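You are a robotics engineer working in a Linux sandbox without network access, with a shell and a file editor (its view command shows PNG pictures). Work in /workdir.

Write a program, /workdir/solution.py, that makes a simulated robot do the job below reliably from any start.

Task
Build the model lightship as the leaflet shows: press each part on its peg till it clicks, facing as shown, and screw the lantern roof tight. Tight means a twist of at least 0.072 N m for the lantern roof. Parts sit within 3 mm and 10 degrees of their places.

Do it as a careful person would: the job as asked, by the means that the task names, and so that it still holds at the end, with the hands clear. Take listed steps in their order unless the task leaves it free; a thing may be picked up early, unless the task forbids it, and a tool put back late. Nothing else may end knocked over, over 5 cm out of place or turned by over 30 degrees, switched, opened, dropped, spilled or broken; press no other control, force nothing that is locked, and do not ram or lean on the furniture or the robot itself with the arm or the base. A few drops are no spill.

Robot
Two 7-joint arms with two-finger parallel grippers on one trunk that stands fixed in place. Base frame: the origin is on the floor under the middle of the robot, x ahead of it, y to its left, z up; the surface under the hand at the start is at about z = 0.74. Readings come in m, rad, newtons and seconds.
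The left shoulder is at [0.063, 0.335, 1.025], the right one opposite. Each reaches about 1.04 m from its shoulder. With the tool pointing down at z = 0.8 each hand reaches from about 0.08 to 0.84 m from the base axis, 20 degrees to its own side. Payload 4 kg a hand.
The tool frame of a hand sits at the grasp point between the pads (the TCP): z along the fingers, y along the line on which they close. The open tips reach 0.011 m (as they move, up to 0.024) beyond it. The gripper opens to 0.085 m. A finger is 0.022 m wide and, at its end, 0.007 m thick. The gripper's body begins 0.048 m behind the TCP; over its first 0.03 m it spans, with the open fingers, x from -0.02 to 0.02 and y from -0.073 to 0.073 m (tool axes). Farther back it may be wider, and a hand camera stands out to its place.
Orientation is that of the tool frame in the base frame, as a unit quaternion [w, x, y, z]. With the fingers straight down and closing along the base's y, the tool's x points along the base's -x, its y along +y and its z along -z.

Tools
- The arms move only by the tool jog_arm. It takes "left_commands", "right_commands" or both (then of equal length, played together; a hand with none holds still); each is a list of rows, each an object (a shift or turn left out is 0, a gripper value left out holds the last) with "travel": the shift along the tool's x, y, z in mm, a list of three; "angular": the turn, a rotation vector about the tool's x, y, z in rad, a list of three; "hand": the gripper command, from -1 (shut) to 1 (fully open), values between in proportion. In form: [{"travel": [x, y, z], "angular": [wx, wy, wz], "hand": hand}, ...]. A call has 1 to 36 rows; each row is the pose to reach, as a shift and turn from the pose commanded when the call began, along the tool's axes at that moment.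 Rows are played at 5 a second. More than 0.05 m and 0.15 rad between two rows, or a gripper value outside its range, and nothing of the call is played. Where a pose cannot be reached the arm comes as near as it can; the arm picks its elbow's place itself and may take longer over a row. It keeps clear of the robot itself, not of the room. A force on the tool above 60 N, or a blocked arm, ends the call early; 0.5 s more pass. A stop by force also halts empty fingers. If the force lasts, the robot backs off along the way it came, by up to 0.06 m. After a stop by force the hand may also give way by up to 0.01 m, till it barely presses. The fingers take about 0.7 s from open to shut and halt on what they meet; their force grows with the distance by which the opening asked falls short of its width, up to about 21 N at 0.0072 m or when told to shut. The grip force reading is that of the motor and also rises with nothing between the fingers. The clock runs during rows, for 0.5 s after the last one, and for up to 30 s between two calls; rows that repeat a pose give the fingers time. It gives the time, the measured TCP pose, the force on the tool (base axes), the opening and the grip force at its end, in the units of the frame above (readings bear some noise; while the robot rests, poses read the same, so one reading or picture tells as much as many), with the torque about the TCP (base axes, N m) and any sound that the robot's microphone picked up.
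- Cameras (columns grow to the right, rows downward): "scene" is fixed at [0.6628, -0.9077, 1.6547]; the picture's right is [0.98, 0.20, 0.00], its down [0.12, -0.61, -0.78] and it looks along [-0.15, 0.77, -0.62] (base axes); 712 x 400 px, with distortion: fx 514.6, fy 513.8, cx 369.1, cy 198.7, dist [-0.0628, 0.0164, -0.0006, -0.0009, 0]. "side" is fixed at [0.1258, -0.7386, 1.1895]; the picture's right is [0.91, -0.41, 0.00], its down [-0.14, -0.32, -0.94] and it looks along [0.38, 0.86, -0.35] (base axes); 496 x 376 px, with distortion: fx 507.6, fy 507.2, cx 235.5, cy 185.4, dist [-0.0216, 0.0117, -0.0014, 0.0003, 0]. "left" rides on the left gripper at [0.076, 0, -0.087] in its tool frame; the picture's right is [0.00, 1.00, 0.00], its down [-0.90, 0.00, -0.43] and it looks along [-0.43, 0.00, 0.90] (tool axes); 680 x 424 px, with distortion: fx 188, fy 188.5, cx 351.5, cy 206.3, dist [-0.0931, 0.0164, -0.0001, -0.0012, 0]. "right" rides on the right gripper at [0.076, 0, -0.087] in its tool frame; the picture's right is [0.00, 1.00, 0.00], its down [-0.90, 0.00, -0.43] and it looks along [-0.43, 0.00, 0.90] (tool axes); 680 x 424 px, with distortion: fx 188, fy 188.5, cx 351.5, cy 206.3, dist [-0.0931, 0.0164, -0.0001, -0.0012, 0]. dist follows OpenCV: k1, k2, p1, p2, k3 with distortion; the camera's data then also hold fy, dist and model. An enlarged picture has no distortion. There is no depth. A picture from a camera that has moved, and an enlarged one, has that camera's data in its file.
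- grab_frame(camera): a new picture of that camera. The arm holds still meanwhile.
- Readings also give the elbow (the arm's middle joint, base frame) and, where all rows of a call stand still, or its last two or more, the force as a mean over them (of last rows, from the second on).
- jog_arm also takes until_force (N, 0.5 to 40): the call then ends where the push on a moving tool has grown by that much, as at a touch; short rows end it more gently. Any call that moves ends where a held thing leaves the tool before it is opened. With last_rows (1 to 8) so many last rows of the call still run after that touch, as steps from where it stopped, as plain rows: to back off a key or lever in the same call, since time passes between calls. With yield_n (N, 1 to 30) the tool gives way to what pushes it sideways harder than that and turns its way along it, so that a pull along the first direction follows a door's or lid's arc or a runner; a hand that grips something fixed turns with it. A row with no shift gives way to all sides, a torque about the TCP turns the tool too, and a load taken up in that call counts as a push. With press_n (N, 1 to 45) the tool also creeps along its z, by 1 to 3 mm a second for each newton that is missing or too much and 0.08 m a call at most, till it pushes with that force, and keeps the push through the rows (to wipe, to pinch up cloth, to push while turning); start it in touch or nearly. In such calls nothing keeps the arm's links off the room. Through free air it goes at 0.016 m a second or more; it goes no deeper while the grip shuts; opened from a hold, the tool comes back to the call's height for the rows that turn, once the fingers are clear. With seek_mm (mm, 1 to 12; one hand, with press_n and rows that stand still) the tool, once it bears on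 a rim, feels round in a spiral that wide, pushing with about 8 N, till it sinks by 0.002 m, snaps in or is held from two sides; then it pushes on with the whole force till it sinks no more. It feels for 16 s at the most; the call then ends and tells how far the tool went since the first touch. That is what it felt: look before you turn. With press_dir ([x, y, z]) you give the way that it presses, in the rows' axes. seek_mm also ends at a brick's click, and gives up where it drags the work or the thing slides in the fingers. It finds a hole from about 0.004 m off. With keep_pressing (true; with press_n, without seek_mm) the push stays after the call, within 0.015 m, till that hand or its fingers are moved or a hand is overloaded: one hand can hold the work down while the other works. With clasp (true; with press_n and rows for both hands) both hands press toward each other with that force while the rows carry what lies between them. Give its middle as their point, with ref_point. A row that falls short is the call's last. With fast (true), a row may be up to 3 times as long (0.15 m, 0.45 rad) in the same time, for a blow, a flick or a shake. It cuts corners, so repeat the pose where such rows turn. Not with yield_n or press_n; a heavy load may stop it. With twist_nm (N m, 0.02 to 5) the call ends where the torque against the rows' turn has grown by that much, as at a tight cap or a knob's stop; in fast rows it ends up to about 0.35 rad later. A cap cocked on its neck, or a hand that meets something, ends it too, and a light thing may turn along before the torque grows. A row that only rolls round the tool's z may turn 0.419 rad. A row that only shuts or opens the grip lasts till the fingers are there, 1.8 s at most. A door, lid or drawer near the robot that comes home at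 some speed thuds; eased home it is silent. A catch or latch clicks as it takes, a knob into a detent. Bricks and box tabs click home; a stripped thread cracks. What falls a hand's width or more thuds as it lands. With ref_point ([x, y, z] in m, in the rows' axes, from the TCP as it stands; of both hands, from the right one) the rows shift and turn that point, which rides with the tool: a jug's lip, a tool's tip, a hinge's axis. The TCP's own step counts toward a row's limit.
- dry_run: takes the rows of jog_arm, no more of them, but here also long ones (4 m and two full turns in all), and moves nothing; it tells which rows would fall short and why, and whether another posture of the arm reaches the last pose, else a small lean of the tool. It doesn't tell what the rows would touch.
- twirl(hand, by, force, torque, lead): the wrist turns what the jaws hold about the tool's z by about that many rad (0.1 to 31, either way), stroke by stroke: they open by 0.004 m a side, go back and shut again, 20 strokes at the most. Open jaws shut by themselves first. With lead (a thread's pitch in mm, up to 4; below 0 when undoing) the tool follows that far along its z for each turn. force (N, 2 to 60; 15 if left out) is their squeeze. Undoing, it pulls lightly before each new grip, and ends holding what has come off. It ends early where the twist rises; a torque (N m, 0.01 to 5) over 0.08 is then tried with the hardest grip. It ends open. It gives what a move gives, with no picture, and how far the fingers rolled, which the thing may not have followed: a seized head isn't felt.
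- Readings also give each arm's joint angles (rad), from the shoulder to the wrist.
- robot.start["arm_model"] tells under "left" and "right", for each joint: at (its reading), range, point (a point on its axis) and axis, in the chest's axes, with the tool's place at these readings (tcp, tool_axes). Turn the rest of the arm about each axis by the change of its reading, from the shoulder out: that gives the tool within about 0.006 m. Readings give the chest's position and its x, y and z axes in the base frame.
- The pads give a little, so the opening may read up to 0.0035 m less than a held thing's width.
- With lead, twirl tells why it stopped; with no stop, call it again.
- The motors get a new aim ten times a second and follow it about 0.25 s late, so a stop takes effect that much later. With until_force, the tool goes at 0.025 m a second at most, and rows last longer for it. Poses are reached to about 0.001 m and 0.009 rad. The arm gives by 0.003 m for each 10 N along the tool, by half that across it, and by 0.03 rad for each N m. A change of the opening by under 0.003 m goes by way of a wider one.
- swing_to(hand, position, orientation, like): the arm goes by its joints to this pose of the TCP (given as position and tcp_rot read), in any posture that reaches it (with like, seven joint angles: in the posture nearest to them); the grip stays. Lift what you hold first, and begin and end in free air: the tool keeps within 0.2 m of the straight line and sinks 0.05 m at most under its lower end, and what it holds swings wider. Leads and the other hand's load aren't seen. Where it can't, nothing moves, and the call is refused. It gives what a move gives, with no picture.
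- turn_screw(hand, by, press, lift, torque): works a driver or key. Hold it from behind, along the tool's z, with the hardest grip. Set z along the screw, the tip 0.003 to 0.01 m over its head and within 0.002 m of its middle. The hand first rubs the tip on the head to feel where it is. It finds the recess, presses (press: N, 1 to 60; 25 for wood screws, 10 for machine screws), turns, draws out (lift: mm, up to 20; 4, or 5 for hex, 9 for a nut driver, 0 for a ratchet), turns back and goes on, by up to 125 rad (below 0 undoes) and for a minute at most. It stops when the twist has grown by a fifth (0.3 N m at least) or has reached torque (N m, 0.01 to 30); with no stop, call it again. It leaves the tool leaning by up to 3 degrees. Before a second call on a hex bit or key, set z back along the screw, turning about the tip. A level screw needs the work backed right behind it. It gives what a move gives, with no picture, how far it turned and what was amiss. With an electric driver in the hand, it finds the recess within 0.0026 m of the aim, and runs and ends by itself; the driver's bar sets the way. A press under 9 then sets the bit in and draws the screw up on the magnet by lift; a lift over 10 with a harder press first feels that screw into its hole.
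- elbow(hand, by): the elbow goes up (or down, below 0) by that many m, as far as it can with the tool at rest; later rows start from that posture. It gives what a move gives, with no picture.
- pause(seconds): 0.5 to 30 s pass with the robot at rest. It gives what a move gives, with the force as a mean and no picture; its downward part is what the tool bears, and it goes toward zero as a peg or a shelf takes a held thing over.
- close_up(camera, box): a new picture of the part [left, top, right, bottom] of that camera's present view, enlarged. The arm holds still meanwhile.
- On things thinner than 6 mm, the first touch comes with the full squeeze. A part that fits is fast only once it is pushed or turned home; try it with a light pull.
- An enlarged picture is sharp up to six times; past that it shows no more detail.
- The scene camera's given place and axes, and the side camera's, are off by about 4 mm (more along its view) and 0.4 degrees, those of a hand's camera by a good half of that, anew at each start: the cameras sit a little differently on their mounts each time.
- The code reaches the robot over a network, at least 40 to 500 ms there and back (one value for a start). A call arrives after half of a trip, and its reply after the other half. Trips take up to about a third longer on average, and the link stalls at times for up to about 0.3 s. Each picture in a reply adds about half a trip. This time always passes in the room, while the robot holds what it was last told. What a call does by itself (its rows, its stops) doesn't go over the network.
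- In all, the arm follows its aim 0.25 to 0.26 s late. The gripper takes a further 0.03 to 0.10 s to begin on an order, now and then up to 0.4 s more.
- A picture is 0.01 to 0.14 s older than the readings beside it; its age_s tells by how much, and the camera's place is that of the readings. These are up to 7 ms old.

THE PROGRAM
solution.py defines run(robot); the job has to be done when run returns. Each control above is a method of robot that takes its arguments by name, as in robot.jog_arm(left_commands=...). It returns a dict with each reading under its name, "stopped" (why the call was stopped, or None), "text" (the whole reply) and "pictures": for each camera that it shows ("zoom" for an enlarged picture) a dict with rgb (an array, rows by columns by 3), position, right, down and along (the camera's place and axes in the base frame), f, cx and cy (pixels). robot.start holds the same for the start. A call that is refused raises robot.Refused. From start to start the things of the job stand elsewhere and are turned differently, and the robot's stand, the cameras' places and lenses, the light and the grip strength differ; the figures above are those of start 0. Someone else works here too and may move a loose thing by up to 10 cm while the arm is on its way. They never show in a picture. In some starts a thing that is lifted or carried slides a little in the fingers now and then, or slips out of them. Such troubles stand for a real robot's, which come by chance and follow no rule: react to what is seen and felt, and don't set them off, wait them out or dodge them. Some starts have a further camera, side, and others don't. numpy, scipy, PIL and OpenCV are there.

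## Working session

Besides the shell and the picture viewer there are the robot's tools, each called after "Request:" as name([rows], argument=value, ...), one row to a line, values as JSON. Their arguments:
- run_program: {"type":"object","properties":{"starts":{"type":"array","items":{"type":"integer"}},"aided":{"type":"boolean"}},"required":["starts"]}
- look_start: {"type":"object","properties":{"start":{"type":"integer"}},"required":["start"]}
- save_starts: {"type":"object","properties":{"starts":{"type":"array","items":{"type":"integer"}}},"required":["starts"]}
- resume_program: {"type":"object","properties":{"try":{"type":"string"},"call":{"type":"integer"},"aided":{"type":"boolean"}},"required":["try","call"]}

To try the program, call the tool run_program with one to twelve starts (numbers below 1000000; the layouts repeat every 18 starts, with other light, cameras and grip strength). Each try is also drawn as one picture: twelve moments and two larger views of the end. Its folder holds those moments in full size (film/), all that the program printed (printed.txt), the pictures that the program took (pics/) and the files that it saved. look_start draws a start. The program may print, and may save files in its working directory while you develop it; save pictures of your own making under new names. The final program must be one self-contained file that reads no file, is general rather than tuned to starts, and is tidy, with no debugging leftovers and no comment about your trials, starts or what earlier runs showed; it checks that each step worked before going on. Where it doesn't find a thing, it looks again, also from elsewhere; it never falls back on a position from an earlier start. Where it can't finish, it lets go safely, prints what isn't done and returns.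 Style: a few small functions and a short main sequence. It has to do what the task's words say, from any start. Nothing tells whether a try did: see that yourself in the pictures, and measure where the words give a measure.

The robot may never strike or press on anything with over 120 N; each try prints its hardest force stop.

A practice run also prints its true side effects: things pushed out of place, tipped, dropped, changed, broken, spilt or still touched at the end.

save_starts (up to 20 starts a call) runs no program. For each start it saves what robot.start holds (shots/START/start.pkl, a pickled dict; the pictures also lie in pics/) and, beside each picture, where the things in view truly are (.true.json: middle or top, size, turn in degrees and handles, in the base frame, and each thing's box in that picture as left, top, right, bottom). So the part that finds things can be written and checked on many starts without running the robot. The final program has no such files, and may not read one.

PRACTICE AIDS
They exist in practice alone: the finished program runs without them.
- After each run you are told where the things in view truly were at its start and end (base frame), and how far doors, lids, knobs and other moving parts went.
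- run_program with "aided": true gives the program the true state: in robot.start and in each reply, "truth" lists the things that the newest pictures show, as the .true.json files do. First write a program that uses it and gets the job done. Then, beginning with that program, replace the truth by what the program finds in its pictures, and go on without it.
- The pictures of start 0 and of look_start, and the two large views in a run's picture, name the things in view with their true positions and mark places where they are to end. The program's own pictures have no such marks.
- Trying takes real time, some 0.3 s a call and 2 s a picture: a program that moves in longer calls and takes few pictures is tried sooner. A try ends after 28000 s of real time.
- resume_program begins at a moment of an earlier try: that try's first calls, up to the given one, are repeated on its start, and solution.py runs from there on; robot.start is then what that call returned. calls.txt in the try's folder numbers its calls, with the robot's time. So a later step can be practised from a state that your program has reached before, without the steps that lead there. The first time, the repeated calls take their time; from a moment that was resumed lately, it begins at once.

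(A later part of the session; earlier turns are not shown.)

```bash
cd /workdir; cat src/c_fit.py; cat src/d_hand.py
```

```text
# ---------------------------------------------------------------- fitting shapes to pictures

# A colour is a stretch of log(red / green), log(yellow / blue) and a range of log brightness.
COLOURS = {
    "black": ((-0.06, 0), (0.02, 0.03), 0, 4.3), "grey": ((0, -0.02), (0.04, 0.12), 4.0, 5.3),
    "white": ((-0.06, 0.02), (0.05, 0.13), 4.3, 6), "brown": ((0, 0), (0.35, 0.6), 0, 4.4),
    "red": ((0.45, 0.3), (1.3, 0.85), 0, 5), "orange": ((0.38, 0.65), (0.56, 1.1), 3.5, 5.2),
    "yellow": ((0.13, 0.58), (0.2, 1.5), 3.3, 5.4), "green": ((-0.42, 0.21), (-1.05, 0.09), 0, 4.5),
    "blue": ((-0.3, -0.42), (-0.6, -0.8), 0, 4.8), "sea": ((-0.12, -0.1), (-0.62, -0.5), 4.0, 5.1),
    "sage": ((-0.2, 0.05), (-0.28, 0.04), 4.0, 5), "tan": ((0.17, 0.52), (0.28, 0.76), 3.4, 4.9),
    "wood": ((0.12, 0.3), (0.22, 0.52), 4.3, 5.4), "mat": ((-0.26, 0.02), (-0.42, -0.03), 3.7, 4.9),
    "glass": ((-0.14, -0.05), (0.08, 0.22), 3.8, 5.1), "slate": ((-0.11, -0.15), (-0.15, -0.2), 3.9, 4.7)}


class View:
    """An enlarged (undistorted) picture and the pose of the camera that took it."""

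    def __init__(self, picture, mount=np.eye(4), cast=(0, 0, 0)):
        u, _, vt = np.linalg.svd(np.array([picture["right"], picture["down"], picture["along"]], float).T)
        self.given = pose(picture["position"], u @ vt)
        self.camera = self.given @ mount
        self.f, self.centre = picture["f"], np.array([picture["cx"], picture["cy"]])
        self.rgb = np.asarray(picture["rgb"])
        self.size = np.array(self.rgb.shape[1::-1])
        smooth = cv2.GaussianBlur(self.rgb.astype(np.float32), (0, 0), 0.9)
        self.tone = cv2.transform(np.sqrt(smooth / 255), np.array([[1 / 3] * 3, [1, -1, 0], [0.4, 0.4, -0.8]]))
        self.chroma = cv2.transform(np.log(smooth + 10), np.array([[1, -1, 0], [0.5, 0.5, -1], [1 / 3] * 3]))
        self.chroma -= np.float32(cast)
        self.layers = {}

    @property
    def eye(self):
        return self.camera[:3, 3]

    def pixels(self, points):
        q = apply(inverse(self.camera), points)
        return q[..., :2] / np.maximum(q[..., 2:], 1e-4) * self.f + self.centre

    def on_plane(self, pixels, z):
        q = (np.asarray(pixels, float) - self.centre) / self.f
        ray = np.concatenate([q, np.ones_like(q[..., :1])], -1) @ self.camera[:3, :3].T
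        return self.eye + ray * ((z - self.eye[2]) / ray[..., 2:])

    def scale(self, point):
        """Pixels to a metre at that point."""
        return self.f / max(apply(inverse(self.camera), point)[2], 0.01)

    def shows(self, pixels, margin=2):
        return ((pixels > margin) & (pixels < self.size - 1 - margin)).all(-1)

    def coloured(self, colour):
        """How like that colour each pixel is, from 0 to 1."""
        a, b, dark, bright = map(np.float32, COLOURS[colour])
        red, yellow, light = cv2.split(self.chroma)
        red, yellow, (dr, dy) = red - a[0], yellow - a[1], b - a
        share = ((red * dr + yellow * dy) / (dr ** 2 + dy ** 2)).clip(0, 1)
        off = (red - share * dr) ** 2 + (yellow - share * dy) ** 2 + (0.4 * (light - light.clip(dark, bright))) ** 2
        return 1 / (1 + (off / 0.1 ** 2) ** 2)

    def layer(self, name, shrink):
        """A colour's map, or that of the edges' directions (as doubled angles), at a smaller size."""
        if (name, shrink) not in self.layers:
            image = self.tone if name == "edges" else self.coloured(name)
            image = cv2.resize(image, None, fx=1 / shrink, fy=1 / shrink, interpolation=cv2.INTER_AREA)
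            if name == "edges":
                x, y = (cv2.Sobel(image, -1, *order, scale=1 / 8) for order in ((1, 0), (0, 1)))
                xx, yy, xy = (x * x).sum(2), (y * y).sum(2), (x * y).sum(2)
                image = cv2.GaussianBlur(np.dstack([xx - yy, 2 * xy]) / (xx + yy + 0.018 ** 2)[..., None], (0, 0), 0.6)
            self.layers[name, shrink] = image
        return self.layers[name, shrink]

    def probe(self, name, points, shifts, grain):
        """That layer at each of the points under each of the shifts."""
        shrink = 2 ** (round(2 * np.log2(max(grain * self.scale(points[0]), 1))) / 2)
        x, y, z = (np.add.outer(a, b, dtype=np.float32) for a, b in zip(
            apply(inverse(self.camera), points).T, self.camera[:3, :3].T @ shifts.T))
        u, v = (c / z * float(self.f / shrink) + float((m + 0.5) / shrink - 0.5) for c, m in zip((x, y), self.centre))
        return cv2.remap(self.layer(name, shrink), u, v, cv2.INTER_LINEAR)


def sample(image, pixels):
    pixels = pixels.astype(np.float32)
    return cv2.remap(image, pixels[..., 0], pixels[..., 1], cv2.INTER_LINEAR, borderMode=cv2.BORDER_REPLICATE)


def in_sight(view, shape, T, rows, covers, most):
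    """Those of the rows (which begin with a point of the shape) that the view shows."""
    rows = thinned(rows[view.shows(view.pixels(apply(T, rows[:, :3])))], 3 * most)
    for cover, place, grow in [(shape, T, -0.15 * MM)] + [(cover, place, 0.5 * MM) for cover, place in covers]:
        rows = rows[~cover.hides(apply(inverse(place) @ T, rows[:, :3]), apply(inverse(place), view.eye), grow)]
    return thinned(rows, most)


def seen_edges(view, shape, T, covers=(), most=500):
    return in_sight(view, shape, T, shape.outline(apply(inverse(T), view.eye)), covers, most)


def drawn(view, edges, T):
    """Those edge points in the base frame, as pixels, and their normals in the picture."""
    points = apply(T, edges[:, :3])
    pixels = view.pixels(points)
    ahead = view.pixels(apply(T, edges[:, :3] + MM * edges[:, 3:])) - pixels
    return points, pixels, ahead[:, ::-1] * [1, -1] / np.linalg.norm(ahead, axis=1, keepdims=True)


def edge_offsets(view, pixels, normals, reach):
    """How far along each normal the picture's nearest clear edge lies, and how clear it is (0 to 1)."""
    steps = np.arange(-np.ceil(reach) - 2, np.ceil(reach) + 3)
    along = normals[:, None, ::-1] * [1, -1]
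    lines = pixels[:, None] + steps[:, None] * normals[:, None]
    tone = sum(sample(view.tone, lines + k * along) for k in (-1.2, 0, 1.2)) / 3
    slope = np.linalg.norm(tone[:, 2:] - tone[:, :-2], axis=2) / 2
    before, here, after = slope[:, :-2], slope[:, 1:-1], slope[:, 2:]
    merit = here / (here + 0.03) * (here >= np.maximum(before, after)) * np.exp(-(steps[2:-2] / reach) ** 2)
    best = np.arange(len(pixels)), merit.argmax(1)
    bend = np.minimum(before[best] - 2 * here[best] + after[best], -1e-9)
    offsets = steps[2:-2][best[1]] + np.clip((before[best] - after[best]) / (2 * bend), -0.5, 0.5)
    return offsets, (merit[best] > 0) * here[best] ** 2 / (here[best] ** 2 + 0.008 ** 2)


def evidence(view, edges, T, reach):
    """Normal equations for the shift and turn that would lay the edges on the picture's, and each edge's weight."""
    if not len(edges):
        return np.zeros((6, 6)), np.zeros(6), np.zeros(0)
    points, pixels, normals = drawn(view, edges, T)
    scale = view.scale(points.mean(0))
    reach = max(reach * scale, 2.0)
    offsets, clear = edge_offsets(view, pixels, normals, reach)
    weights = clear / (1 + (offsets / (0.45 * reach)) ** 2) ** 2
    q = apply(inverse(view.camera), points)
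    pushes = np.c_[normals, -np.sum(normals * q[:, :2] / q[:, 2:], axis=1)] * view.f / q[:, 2:] @ view.camera[:3, :3].T
    J = np.c_[pushes, np.cross(points - T[:3, 3], pushes)]
    noise = max(0.4 * MM * scale, 1.0)
    return J.T * weights @ J / noise ** 2, J.T @ (weights * offsets) / noise ** 2, weights


def difference(T, start):
    return np.r_[T[:3, 3] - start[:3, 3], rotvec(T @ inverse(start))]


def leeway(shift, turn, axes=np.eye(3)):
    """How firmly a pose is known, from its likely shifts (mm) and turns (rad) along those axes."""
    both = np.kron(np.eye(2), axes)
    return both @ np.diag(np.r_[np.multiply(shift, MM), turn] ** -2.0) @ both.T


def standing(turn=0.5):
    return leeway((10, 10, 0.02), (1e-4, 1e-4, turn))


def fit(views, shape, T, firmness, covers=(), reach=1.5 * MM):
    """Move a shape onto the edges in the views."""
    start = T
    for spans in np.geomspace(reach, 0.25 * MM, 9).reshape(3, 3):
        seen = [seen_edges(view, shape, T, covers) for view in views]
        for span in spans:
            H, g = firmness, firmness @ difference(start, T)
            for view, edges in zip(views, seen):
                more = evidence(view, edges, T, span)
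                H, g = H + more[0], g + more[1]
            T = nudged(T, np.linalg.solve(H, g))
    return T


def support(view, shape, T, covers=()):
    """The share of the shape's edges that the view bears out."""
    weights = evidence(view, seen_edges(view, shape, T, covers), T, 0.3 * MM)[2]
    return weights.sum() / max(len(weights), 30)


# ---------------------------------------------------------------- searching pictures for shapes

def edge_match(views, shape, T, shifts, grain, covers):
    """How well the pictures' edges follow the shape's under each shift; edges that all run one way count less."""
    total, count = np.zeros(len(shifts)), 0
    for view in views:
        points, _, normals = drawn(view, seen_edges(view, shape, T, covers, 120), T)
        if len(points):
            a, b = np.float32(normals).T
            doubled, seen = np.c_[a * a - b * b, 2 * a * b], view.probe("edges", points, shifts, grain)
            agreement = (seen @ doubled[:, :, None]).sum(0)
            total += agreement[:, 0] - 0.6 * np.linalg.norm(seen.sum(0) - agreement * doubled.mean(0), axis=1)
            count += len(points)
    return total.clip(0) / max(count, 30)


def colour_match(views, shape, T, shifts, grain, covers):
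    """How much of the shape has its own colour in the pictures under each shift."""
    total, count = np.full(len(shifts), 0.8), 2
    for view in views:
        faces = in_sight(view, shape, T, shape.faces(apply(inverse(T), view.eye)), covers, 60)
        for index in np.unique(faces[:, 6]):
            points = apply(T, faces[faces[:, 6] == index, :3])
            total += view.probe(shape.colours[int(index)], points, shifts, grain).sum(0)
        count += len(faces)
    return total / count


def match(views, shape, T, shifts, grain, covers=(), least_colour=0.0):
    colours = colour_match(views, shape, T, shifts, grain, covers)
    edges = edge_match(views, shape, T, shifts, grain, covers) if colours.max() > least_colour else 0
    return colours * (0.1 + edges)


def lattice(*reaches, step):
    """Points a step apart that reach that far each way along x, y and z."""
    axes = [np.arange(-(reach // step), reach // step + 1) * step for reach in (*reaches, 0)[:3]]
    return np.stack(np.meshgrid(*axes), -1).reshape(-1, 3)


def sweep(views, shape, T, reach, turn, covers=(), axes=np.eye(3)):
    """The best match within that reach along the axes and that turn about the upright, from coarse to fine."""
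    step = max(reach) / 12
    while True:
        step = max(step, 0.5 * MM)
        shifts = lattice(*reach, step=step) @ axes.T
        count = min(int(np.ceil(turn * shape.spread / (2 * step))), 12)
        poses = [nudged(T, np.r_[0, 0, 0, 0, 0, yaw]) for yaw in np.linspace(-turn, turn, 2 * count + 1)]
        scores = np.array([match(views, shape, turned, shifts, 0.7 * step, covers) for turned in poses])
        i, k = np.unravel_index(scores.argmax(), scores.shape)
        T = nudged(poses[i], np.r_[shifts[k], 0, 0, 0])
        if step == 0.5 * MM:
            return T
        reach, turn, step = np.minimum(reach, 2.1 * step), turn / max(count, 2), step / 2.5


def likeness(views, shape, T, covers=()):
    """How well the pictures bear the shape out at that pose."""
    return match(views, shape, T, np.zeros((1, 3)), 0.6 * MM, covers)[0]


def facing_views(views, point):
    """The three views that show the point nearest to their middle."""
    offsets = np.array([np.abs(view.pixels(point) / view.size - 0.5).max() for view in views])
    return [views[i] for i in np.argsort(offsets)[:3] if offsets[i] < 0.46]


def polish(views, shape, T, reach, turn, covers):
    """The best pose near a rough one, after how well the shape shows there and stands out from its ground."""
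    views = facing_views(views, apply(T, shape.middle))
    T = fit(views, shape, sweep(views, shape, T, (reach, reach), turn, covers), standing(turn + 1e-4), covers, MM)
    around = 2.2 * shape.spread * np.array([upright((0, 0, 0), a)[:3, 0] for a in np.arange(8) * np.pi / 4])
    return likeness(views, shape, T, covers) * (1 - colour_match(views, shape, T, around, 2 * MM, covers).mean()), T


def search(views, shape, stances, middle, reach, possible, covers=(), most=5):
    """The likeliest poses of the shape at the possible spots round that middle, each with its likeness.

    Stances are its ways to stand, as poses over the base frame's origin.
    """
    step = max(2 * MM, shape.spread / 9)
    tile, rows = lattice(16.5 * step, 16.5 * step, step=step), []
    for centre in middle + lattice(*np.add(reach, 16 * step), step=33 * step):
        shifts = tile[possible(centre + tile)]
        seen = facing_views(views, centre + apply(stances[0], shape.middle))[:2]
        for i, stance in enumerate(stances if seen and len(shifts) else ()):
            scores = match(seen, shape, pose(centre) @ stance, shifts, 0.7 * step, covers, least_colour=0.3)
            if i == 0 and scores.max() < 0.03:
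                break
            rows += [(scores[k], i, *(centre + shifts[k])) for k in np.argsort(-scores)[:40]]
    rows, found = np.array(sorted(rows, reverse=True)).reshape(-1, 5), []
    while len(rows) and len(found) < most:
        here, guesses = np.linalg.norm(rows[:, 2:] - rows[0, 2:], axis=1) < 0.8 * shape.spread + 5 * MM, []
        for T in (pose(spot) @ stances[int(i)] for _, i, *spot in rows[here]):
            if len(guesses) < 3 and all(np.linalg.norm(difference(T, guess)[3:]) > 0.6 for guess in guesses):
                guesses.append(T)
        turn = 0.3 * (len(stances) > 1)
        found.append(max((polish(views, shape, T, 3 * step, turn, covers) for T in guesses), key=itemgetter(0)))
        rows = rows[~here]
    return sorted(found, key=itemgetter(0), reverse=True)


# ---------------------------------------------------------------- moving a hand

UPPER_ARM, FOREARM, WRIST_TO_TCP, FULL_OPENING = 0.421, 0.314, 0.309, 0.085
CAMERA = pose([0.0758, 0, -0.0868], [-0.3488, -0.3488, 1.5427])


class Mishap(Exception):
    """Something did not go as planned, and calls for a fresh look and another go."""


def pointing(heading, tilt=0.0):
    """The tool pointing down with its camera toward the heading, the fingers tilted that way."""
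    return Rotation.from_euler("ZXY", [heading, np.pi, tilt]).as_matrix()


def raised(T, by):
    return pose(T[:3, 3] + [0, 0, by], T[:3, :3])


class Hand:
    """One arm with its gripper, its camera and the part that it holds."""

    def __init__(self, robot, side):
        self.robot, self.side, self.sign = robot, side, 1 if side == "left" else -1
        self.shoulder = np.array(robot.start["chest position"]) + robot.start["arm_model"][side]["point"][1]
        self.home, self.other_home = (pose([0.36, 0.36 * s - 0.02, 1.08], pointing(0)) for s in (self.sign, -self.sign))
        self.lens, self.mount, self.cast, self.bias = robot.start["pictures"][side], None, None, np.zeros(6)
        self.part, self.held, self.grasp, self.heard = None, None, None, ""
        self.note(robot.start)

    def note(self, reply):
        w, x, y, z = reply[self.side + "_tcp_rot"]
        self.reading = pose(reply[self.side + "_position"], Rotation.from_quat([x, y, z, w]).as_matrix())
        self.opening, self.reply = reply[self.side + "_opening"], reply
        self.heard += str(reply.get("heard") or "")
        if self.part:
            self.part.pose = self.tool @ self.held
            if self.opening < 2 * MM:
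                raise Mishap(f"the {self.part.kind.name} slipped out of the fingers")
        return reply["stopped"]

    @property
    def tool(self):
        return nudged(self.reading, self.bias)

    def fingers(self):
        return fingers(round(self.opening / MM)), self.tool

    def bearing(self, tool):
        """The direction from the shoulder to the wrist, and the wrist's offset from the shoulder."""
        arm = apply(tool, [0, 0, -WRIST_TO_TCP]) - self.shoulder
        return np.arctan2(arm[1], arm[0]), arm

    def forearm(self, tool):
        """The forearm's axes in this pose, with the elbow up."""
        bearing, arm = self.bearing(tool)
        span = np.linalg.norm(arm)
        bend = np.arccos(np.clip((FOREARM ** 2 + span ** 2 - UPPER_ARM ** 2) / (2 * FOREARM * span), -1, 1))
        return Rotation.from_euler("ZY", [bearing, bend - np.arcsin(arm[2] / span)]).as_matrix()

    def strain(self, tool):
        """How near the arm is to a limit, or to the other arm at its home, in this pose: 1 and more is too much."""
        x, y, z = (self.forearm(tool).T @ tool[:3, :3]).T
        arm, other = self.bearing(tool)[1], (self.other_home[:3, 3] - self.shoulder)[:2]
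        apart = min(np.linalg.norm(other - arm[:2] * min(1, other @ arm[:2] / (arm[:2] @ arm[:2]))),
                    np.linalg.norm((self.other_home - tool)[:2, 3]))
        flex, twist, roll = np.arccos(z[0]), np.arctan2(z[1], -z[2]), np.arctan2(y[0], x[0])
        return max(abs(np.linalg.norm(arm) - 0.495) / 0.232, abs(flex - 1.05) / 0.92, abs(twist) / 1.3,
                   abs(roll) / 2.75, 0.23 / (apart + MM))

    def raise_elbow(self):
        """Bring the elbow back up if it has swung aside."""
        top = apply(self.tool, [0, 0, -WRIST_TO_TCP]) - FOREARM * self.forearm(self.tool)[:, 0]
        if np.linalg.norm(top - self.reply[self.side + "_elbow"]) > 0.11:
            self.note(self.robot.elbow(hand=self.side, by=0.2))

    def unfold(self):
        """Swing home by the joints, into the posture with the elbow up."""
        like = [0.15 + 0.05 * self.sign, 0.2, 0.1 + 0.1 * self.sign, 1.6, 0, 1.35, 0]
        self.note(self.robot.swing_to(hand=self.side, position=self.home[:3, 3].tolist(),
                                      orientation=[0, 1, 0, 0], like=like))

    def between(self, a, b, step=45 * MM):
        """Poses along the straight way from a to b; the wrist rolls the way round that it can."""
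        ends = []
        for T in (a, b):
            axis = np.cross([0, 0, -1], T[:3, 2])
            lean = axis / np.sinc(np.arccos(np.clip(-T[2, 2], -1, 1)) / np.pi)
            bearing = self.bearing(T)[0]
            ends.append(np.r_[T[:3, 3], lean, bearing + wrap(yaw_of(pose(turn=-lean) @ T) - bearing)])
        change = ends[1] - ends[0]
        count = int(max(np.linalg.norm(change[:3]) / step, np.linalg.norm(change[3:]) / 0.14)) + 1
        return [pose(p[:3], p[3:6]) @ pose(turn=pointing(p[6])) for p in np.linspace(*ends, count + 1)[1:]]

    def play(self, poses, opening=None, **options):
        """Go through the poses, a row each; returns why the arm stopped early, or None."""
        grip = {} if opening is None else {"hand": float(np.clip(2 * opening / FULL_OPENING - 1, -1, 1))}
        for first in range(0, len(poses), 21):
            steps = [inverse(self.tool) @ T for T in poses[first:first + 21]]
            rows = [{"travel": (T[:3, 3] / MM).tolist(), "angular": rotvec(T).tolist(), **grip} for T in steps]
            if self.note(self.robot.jog_arm(**{self.side + "_commands": rows}, **options)):
                return self.reply["stopped"]
            if np.linalg.norm((self.tool - poses[first + len(rows) - 1])[:3, 3]) > 15 * MM:
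                return "it fell short"
        return None

    def move(self, *targets, opening=None, step=45 * MM, **options):
        poses = []
        for a, b in zip((self.tool, *targets), targets):
            poses += self.between(a, b, step) + [b]
        return self.play(poses, opening, **options)

    def settle(self, target, point=(0, 0, 0), within=0.4 * MM):
        """Edge toward the target until that point of the tool stands over its place."""
        for _ in range(3):
            error = apply(target, point) - apply(self.tool, point)
            if np.linalg.norm(error[:2]) < within:
                break
            self.play([pose(0.45 * error) @ self.tool])

    def grip(self, opening):
        self.play([self.tool], opening)

    def shoot(self, box):
        return self.robot.close_up(camera=self.side, box=box)["pictures"]["zoom"]

    def look(self, points):
        """An enlarged picture that takes in the points, with the arm at rest."""
        self.note(self.robot.pause(seconds=0.5))
        lens = self.lens
        q = apply(inverse(self.tool @ CAMERA @ self.mount), points)
        q = (q[:, :2] / q[:, 2:].clip(0.02)).clip(-1.6, 1.6)
        r2 = (q ** 2).sum(1, keepdims=True)
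        pixels = q * (1 + lens["dist"][0] * r2 + lens["dist"][1] * r2 ** 2) * lens["f"] + [lens["cx"], lens["cy"]]
        size = np.array(lens["rgb"].shape[1::-1])
        half = size * np.clip((np.ptp(pixels, axis=0) / size).max(), 1 / 6, 0.9) / 2
        middle = ((pixels.min(0) + pixels.max(0)) / 2).clip(half, size - 1 - half)
        view = View(self.shoot(np.r_[middle - half, middle + half].round().astype(int).tolist()), self.mount, self.cast)
        self.bias = difference(view.given @ inverse(CAMERA), self.reading)
        self.note(self.reply | {"heard": None})
        return view

    def calibrate(self, of_table, of_fingers):
        """Learn the camera's colour cast from the green mat, and how it sits on its mount from the open fingers."""
        chroma = np.vstack([View(picture).chroma[::4, ::4].reshape(-1, 3) for picture in of_table])
        green = chroma[(chroma[:, 0] < -0.2) & (chroma[:, 1] - chroma[:, 0] > 0.2), :2]
        self.cast = (*(np.median(green, 0) - [-0.345, -0.005]), 0) if len(green) > 3000 else (0, 0, 0)
        views = [View(picture) for picture in of_fingers]
        for view in views:
            view.camera = CAMERA
        shifts = lattice(9 * MM, 9 * MM, 9 * MM, step=MM)
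        T = pose(shifts[edge_match(views, OPEN_PADS, np.eye(4), shifts, 0.7 * MM, ()).argmax()])
        T = fit(views, OPEN_PADS, T, leeway((3, 3, 3), (0.003,) * 3), reach=MM)
        self.mount = inverse(T @ CAMERA) @ CAMERA
```

```bash
cd /workdir; cat src/e_scene.py src/f_plan.py src/g_look.py
```

```text
# ---------------------------------------------------------------- what stands where

MIDDLE, REACH, CELL = np.array([0.6, 0.1, 0]), (0.42, 0.56), 6 * MM


@dataclass(eq=False)
class Thing:
    shape: Shape
    pose: np.ndarray
    kind: Kind = None

    def box(self, margin):
        """The corners of a box round it."""
        return apply(self.pose, list(product(*zip(self.shape.low - margin, self.shape.high + margin))))

    def points(self):
        return apply(self.pose, np.vstack([self.shape.skin[:, :3], self.shape.edges[::3, :3]]))

    def stands_on(self, spots, margin):
        """Which of the spots on the table it takes up."""
        outline = ConvexHull(apply(self.pose, self.shape.corners)[:, :2]).equations
        return (spots[..., :2] @ outline[:, :2].T + outline[:, 2]).max(-1) < margin


def standing_ways(kind):
    foot = TABLE + (RACK.high[2] if kind is MAST else 0)
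    return [upright((0, 0, foot), yaw) for yaw in np.arange(0, kind.period - 0.01, np.pi / 12)] or [upright((0, 0, foot))]


def locate(views, shape, guess, reach, turn):
    """The pose of a large thing on the table from a rough guess, which may be the wrong way round."""
    rough = sweep(views, shape, guess, reach, turn)
    poses = [sweep(views, shape, rough @ pose(turn=(0, 0, yaw)), (0.02, 0.02), 0.05) for yaw in (0, np.pi)]
    return fit(views, shape, max(poses, key=partial(likeness, views, shape)), standing())


class Scene:
    """The ship as built so far, the loose parts, and all else that is in the way."""

    def __init__(self, views):
        across = upright(MIDDLE + [0, 0, TABLE], -np.pi / 2)
        self.ship = Thing(HULL, locate(views, HULL, across, (0.2, 0.2), np.pi / 2))
        behind = upright(self.ship.pose[:3, 3] + [0.12, 0, 0])
        self.leaflet = Thing(LEAFLET, locate(views, LEAFLET, behind, (0.08, 0.12), 0.4))
        self.steps, self.parts, self.racks, self.false_finds = list(STEPS), [], [], []
        self.map_table(views)
        self.find_parts(views)

    def map_table(self, views):
        """Find where the table is bare, and put up points for the walls, cards and boxes that bound it."""
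        shifts = lattice(*REACH, step=CELL)
        cells = (MIDDLE + shifts).reshape(len(np.unique(shifts[:, 1])), -1, 3)
        bare = np.max([view.probe(colour, np.array([MIDDLE + [0, 0, TABLE]]), shifts, CELL / 2)[0]
                       for view in views for colour in ("wood", "mat", "slate")], 0).reshape(cells.shape[:2]) > 0.6
        blocked = cv2.morphologyEx(np.uint8(~bare), cv2.MORPH_CLOSE, np.ones((3, 3)))
        self.blocked = cv2.morphologyEx(blocked, cv2.MORPH_OPEN, np.ones((9, 9))) > 0
        self.blocked |= self.leaflet.stands_on(cells, 0)
        near, side = cells[0, self.blocked.mean(0) < 0.6, 0].min(), cells[self.blocked.mean(1) < 0.6, 0, 1].max()
        self.blocked |= cells[..., 0] < near
        things = self.blocked & ((cells[..., 0] > near + 0.03) | (cells[..., 1] > side))
        things &= ~self.leaflet.stands_on(cells, 0.025)
        count, labels, sizes, _ = cv2.connectedComponentsWithStats(np.uint8(things))
        tall = things & (sizes[labels, cv2.CC_STAT_WIDTH] * CELL > 0.16)
        rim = things & ~cv2.erode(np.uint8(things), np.ones((3, 3))).astype(bool)
        layers = [cells[rim & (tall | (z < 0.09))] + [0, 0, TABLE + z] for z in np.arange(0, 0.45, 0.01)]
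        self.clutter = np.vstack(layers + [cells[things & ~tall] + [0, 0, TABLE + 0.085]])

    def find_ship(self, views):
        self.ship.pose = locate(views, self.ship.shape, self.ship.pose, (0.12, 0.12), 0.8)

    def find_parts(self, views):
        """Search the views afresh for all the parts that are still to be mounted."""
        self.parts = []
        for kind in PLAINEST_FIRST:
            count = sum(kind is wanted for wanted, _ in self.steps)
            found = search(views, kind.shape, standing_ways(kind), MIDDLE, REACH, self.vacant, most=count + 2) if count else []
            wrong = [spot for other, spot in self.false_finds if other is kind]
            found = [T for score, T in found if score > 0.1 and all(np.linalg.norm(T[:3, 3] - w) > 0.01 for w in wrong)]
            self.parts += [Thing(kind.shape, T, kind) for T in found[:count]]
        masts = [part.pose[:3, 3] for part in self.loose(MAST)]
        if len(masts) == 2 and not self.racks:
            (x, y, _), (dx, dy, _) = np.mean(masts, 0), masts[1] - masts[0]
            self.racks = [Thing(RACK, upright((x, y, TABLE), np.arctan2(dy, dx)))]

    def loose(self, kind):
        return [part for part in self.parts if part.kind is kind]

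    def vacant(self, spots, margin=4 * MM, but=None):
        """Which of the spots are on the table and not taken up by anything known."""
        column, row = (np.round((spots - MIDDLE)[:, :2] / CELL) + np.array(self.blocked.shape[::-1]) // 2).astype(int).T
        vacant = ~self.blocked[row.clip(0, len(self.blocked) - 1), column.clip(0, self.blocked.shape[1] - 1)]
        for thing in self.things(but):
            if vacant.any() and np.linalg.norm((spots - thing.pose[:3, 3])[:, :2], axis=1).min() < 2 * thing.shape.radius + margin:
                vacant &= ~thing.stands_on(spots, margin)
        return vacant

    def free_spot(self, near, but):
        """A roomy spot on the table near that one."""
        spots = near + lattice(0.15, 0.2, step=0.01)
        taken = cKDTree(self.obstacles(but)[:, :2]).query(spots[:, :2])[0]
        merit = np.minimum(taken, 0.08) - 0.15 * np.linalg.norm(spots - near, axis=1)
        merit -= sum(~self.vacant(spots + [dx, 0, 0], but=but) for dx in (-0.06, 0))
        return spots[merit.argmax()]

    def things(self, but=None):
        return [thing for thing in [self.ship, self.leaflet, *self.parts] if thing is not but]

    def obstacles(self, but=None):
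        points = np.vstack([self.clutter] + [thing.points() for thing in self.things(but) + self.racks])
        return points[np.unique((points / (3 * MM)).round() @ [1e6, 1e3, 1], return_index=True)[1]]

    def covers(self, but=None):
        return [(thing.shape, thing.pose) for thing in self.things(but)]

    def skyline(self, but=None):
        """The height that clears everything that somebody might have moved."""
        return max(thing.pose[2, 3] + thing.shape.high[2] for thing in [self.ship, *self.parts] if thing is not but)

    def seat(self):
        """Where the next part belongs."""
        return self.ship.pose @ pose(np.multiply(self.steps[0][1], MM))

    def around_seat(self, peg):
        """The next part's peg, or else the rest of the ship, in the frame of the seat."""
        return Shape(*[(colour, points) for colour, points in shifted(self.ship.shape.solids, -np.array(self.steps[0][1]))
                       if peg == (colour == "grey" and np.linalg.norm(points[:, :2].mean(0)) < 3 < points[:, 2].max())])

    def peg(self):
        return self.around_seat(peg=True)

    def build(self, part):
        self.parts.remove(part)
        self.ship.shape = Shape(*self.ship.shape.solids, *shifted(part.shape.solids, self.steps.pop(0)[1]))


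# ---------------------------------------------------------------- choosing grips and ways

GENTLY = {"step": 5 * MM, "until_force": 5}


@dataclass(eq=False)
class Grasp:
    """A way to hold a part: the tool's pose in the part's frame."""
    hand: Hand
    tool: np.ndarray
    widths: tuple
    opening: float
    cost: float


@dataclass(eq=False)
class Move:
    """A part's way from one pose to another in one grasp."""
    cost: float = np.inf
    part: Thing = None
    grasp: Grasp = None
    start: np.ndarray = None
    goal: np.ndarray = None
    final: bool = True


def grasps(kind, hands, tilts=range(-40, 41, 8), skews=(0,)):
    """The kind's grips, with the fingers tilted about their closing line or skewed about the upright (in degrees)."""
    for hand, (rank, (closing, width, middle)), skew, side, height, tilt, spare in product(
            hands, enumerate(kind.grips), skews, (90, -90) if kind.period else (90,), kind.heights, np.radians(tilts), (14, 7)):
        turn = pointing(np.radians(closing + skew + side), tilt)
        tip = turn @ [8 * np.sin(tilt), 0, 5] + [middle, 0, 0]
        tip[2] = height + 11 * abs(np.sin(tilt))
        span = np.ptp(kind.shape.corners @ turn[:, 1]) if skew else width * MM
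        cost = 6 * rank + 0.3 * abs(skew) + 12 * abs(tilt) + 0.1 * (height - kind.heights[0]) + 0.2 * (14 - spare)
        if span + spare * MM < FULL_OPENING:
            tool = pose(tip * MM - turn[:, 2] * tip_of(width * MM), turn)
            yield Grasp(hand, tool, (width * MM - 4 * MM, span + 4 * MM), span + spare * MM, cost)


def room(tool, opening, points):
    """How far the hand, in this pose, keeps from the points."""
    local = apply(inverse(tool), points)
    local = local[(np.abs(local[:, :2]) < 0.13).all(1) & (local[:, 2] < 0.05)]
    return min(fingers(round(opening / MM)).gap(local), WRIST.gap(local))


def screened(tool, spot, points):
    """Whether any of the points stands between the camera and the spot."""
    sight = (tool @ CAMERA)[:3, 3] - spot
    shares = ((points - spot) @ sight / (sight @ sight)).clip(0.2, 1)
    return (np.linalg.norm(points - spot - shares[:, None] * sight, axis=1) < 9 * MM).any()


def best_stance(grasp, poses, points):
    """Of the part's poses, the one at which this grasp is easiest, and its cost."""
    strains = [max(grasp.hand.strain(raised(T @ grasp.tool, z)) for z in (0, 0.06)) for T in poses]
    points = points[(points[:, 2] > poses[0][2, 3] + MM) & (np.abs(points[:, :2] - poses[0][:2, 3]) < 0.35).all(1)]
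    best = np.inf, None
    for i in np.argsort(strains):
        tool = poses[i] @ grasp.tool
        cost = 3 * strains[i] ** 8 + 0.3 * abs(wrap(yaw_of(tool) - grasp.hand.bearing(tool)[0]))
        if strains[i] < 1 and cost < best[0]:
            gap = min(room(raised(tool, z), grasp.opening, points) for z in (0, 15 * MM, 40 * MM))
            cost += max(0, 9 - gap / MM) ** 2 * 0.2 if gap > MM else np.inf
            cost += 1.5 * screened(raised(tool, 0.05), poses[i][:3, 3], points)
            best = min(best, (cost, poses[i]), key=itemgetter(0))
    return best


def plan_move(choices, part, start, goals, points):
    """The cheapest way to take a part from the start to one of the goals in one of those grasps."""
    best = Move()
    for grasp in sorted(choices, key=attrgetter("cost")):
        if grasp.cost >= best.cost:
            break
        pick = best_stance(grasp, alike(part.kind, start), points)
        if grasp.cost + pick[0] < best.cost:
            place = best_stance(grasp, goals, points)
            best = min(best, Move(grasp.cost + pick[0] + place[0], part, grasp, pick[1], place[1]), key=attrgetter("cost"))
    return best


def plan(hands, scene, part):
    """The part's next move: onto the ship, or first to a handier spot on the table."""
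    points, seats = scene.obstacles(part), alike(part.kind, scene.seat())
    direct = plan_move(grasps(part.kind, hands), part, part.pose, seats, points)
    if direct.cost < 9:
        return direct
    spot = scene.free_spot(np.array([0.36, 0, TABLE]), part)
    stops = [upright(spot, yaw) for yaw in np.arange(0, part.kind.period or 0.1, np.pi / 6)]
    onward = [plan_move(grasps(part.kind, hands), part, stop, seats, points).cost for stop in stops]
    goals = [T for stop, cost in zip(stops, onward) if cost < min(onward) + 1 for T in alike(part.kind, stop)]
    choices = grasps(part.kind, hands, skews=(0, 20, -20, 35, -35) if part.kind.period else (0,))
    relay = plan_move(choices, part, part.pose, goals, points) if goals else Move()
    relay.cost, relay.final = relay.cost + min(onward) + 4, False
    return min(direct, relay, key=attrgetter("cost"))


def clearance(hand, tool, points):
    """How far the hand and its load keep from the points in that pose, up to 1 cm; below zero out of reach."""
    gaps = [0.01, room(tool, hand.opening, points), 0.2 * (1.05 - hand.strain(tool))]
    if hand.part:
        gaps.append(hand.part.shape.gap(apply(inverse(tool @ hand.held), points)))
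    return min(gaps)


def route(hand, scene, target):
    """The stops on a way to the target: over everything if the arm reaches so high, else round the tallest things."""
    body = hand.fingers()[0].corners
    body = np.vstack([body, apply(hand.held, hand.part.shape.corners)]) if hand.part else body
    points, floor = scene.obstacles(hand.part), scene.skyline(hand.part) + 12 * MM
    inside = pose([0.42, (hand.tool[1, 3] + target[1, 3]) / 2, 0], pointing(hand.bearing(target)[0]))
    best = -np.inf, None
    for height, stops in product(floor + np.r_[0:0.17:0.02, -0.02:TABLE + 0.02 - floor:-0.02], ([], [inside])):
        way = [raised(T, max(0, height - apply(T, body)[:, 2].min())) for T in [hand.tool, *stops, target]]
        poses = [T for a, b in zip(way, way[1:]) for T in hand.between(a, b, 20 * MM)]
        gap = min(clearance(hand, T, points[points[:, 2] > height - 12 * MM]) for T in poses)
        best = max(best, (gap - MM * bool(best[1]), way), key=itemgetter(0))
        if gap > 8 * MM:
            return way
    print("no clear way %.1f" % (best[0] / MM))  #D
    return best[1]


def travel(hand, scene, target, opening=None):
    if hand.move(*route(hand, scene, target), opening=opening) or hand.move(target, **(GENTLY if hand.part else {})):
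        hand.move(raised(hand.tool, 0.03))
        raise Mishap(f"the {hand.side} arm was stopped on its way")
    hand.raise_elbow()


def park(hands, scene):
    for hand in hands:
        if np.linalg.norm(difference(hand.tool, hand.home)) > 0.05:
            travel(hand, scene, hand.home)


# ---------------------------------------------------------------- looking

STATIONS = [(0.28, 0), (0.43, 0), (0.57, 0.05), (0.69, 0.2)]


def survey(hands, aside=0.0):
    """Pictures of the whole table from above; the first round also calibrates the cameras."""
    views = []
    for hand, lanes in zip(hands, ((0.37, 0.15), (-0.29, -0.07))):
        pictures, pads, fresh = [], [], hand.mount is None
        for (turn, y), k in product(zip((1, -1), lanes), range(len(STATIONS))):
            x, tilt = STATIONS[::turn][k]
            if hand.move(pose([x - abs(aside), y + aside, 1.06], pointing(0, tilt))):
                raise Mishap(f"the {hand.side} arm was stopped on its way")
            pictures.append(hand.shoot([216, 40, 488, 210]))
            if fresh and turn == 1 and k > 1:
                pads.append(hand.shoot([251, 215, 451, 340]))
        if fresh:
            hand.calibrate(pictures, pads)
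        views += [View(picture, hand.mount, hand.cast) for picture in pictures]
        hand.move(hand.home)
        hand.raise_elbow()
    return views


def look_again(hands, scene, aside):
    """Find the ship and the loose parts afresh."""
    park(hands, scene)
    views = survey(hands, aside)
    scene.find_ship(views)
    scene.find_parts(views)
    trace("scene", scene=scene)  #D


def over(part, grasp):
    """The pose from which to look at a part before taking it and after letting it go."""
    tool = part.pose @ grasp.tool
    return raised(tool, max(50 * MM, part.pose[2, 3] + part.shape.high[2] - tool[2, 3] + 35 * MM))


def sight_part(hand, scene, part):
    """Take a close look at a loose part and correct its pose."""
    kind, covers = part.kind, [hand.fingers(), *scene.covers(part)]
    view = hand.look(part.box(15 * MM))
    stances = [upright((0, 0, part.pose[2, 3]), yaw_of(T)) for T in standing_ways(kind)]
    found = search([view], kind.shape, stances, part.pose[:3, 3] * [1, 1, 0], (0, 0), partial(scene.vacant, but=part), covers, 2)
    trace("pre", hand=hand, view=view, part=part, found=found)  #D
    if not found or found[0][0] < 0.2:
        scene.false_finds.append((kind, part.pose[:3, 3]))
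        raise Mishap(f"the {kind.name} is not where it was")
    part.pose = min(alike(kind, found[0][1]) if kind.period else [pose(found[0][1][:3, 3], part.pose[:3, :3])],
                    key=lambda T: np.linalg.norm(difference(T, part.pose)))


def sight_load(hand, view):
    """Correct the pose of the held part."""
    part, covers = hand.part, [hand.fingers()]
    axes = upright((0, 0, 0), yaw_of(hand.tool))[:3, :3]
    T = sweep([view], part.shape, part.pose, (4 * MM, MM), 0.1 * bool(part.kind.period), covers, axes)
    T = fit([view], part.shape, T, leeway((1, 1, 0.02), (0.002, 0.002, 0.05 if part.kind.period else 1e-4), axes), covers, MM)
    trace("load", hand=hand, view=view, part=part, T=T, covers=covers)  #D
    hand.held, part.pose = inverse(hand.tool) @ T, T


def sight_ship(hand, scene, view, covers):
    """Correct the pose of the ship, going by the next peg above all; returns how well the view bears it out."""
    ship, firmness = scene.ship, leeway((2, 2, 0.02), (1e-4, 1e-4, 0.003))
    before = scene.seat()  #D
    ship.pose = fit([view], ship.shape, sweep([view], ship.shape, ship.pose, (6 * MM, 6 * MM), 0, covers), firmness, covers, MM)
    seat = scene.seat()
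    peg = fit([view], scene.peg(), seat, leeway((0.3, 0.3, 0.02), (1e-4,) * 3), [*covers, (scene.around_seat(peg=False), seat)], 0.8 * MM)
    trace("ship", hand=hand, view=view, scene=scene, before=before, peg=peg, covers=covers)  #D
    ship.pose = peg @ inverse(seat) @ ship.pose
    return likeness([view], ship.shape, ship.pose, covers)
```

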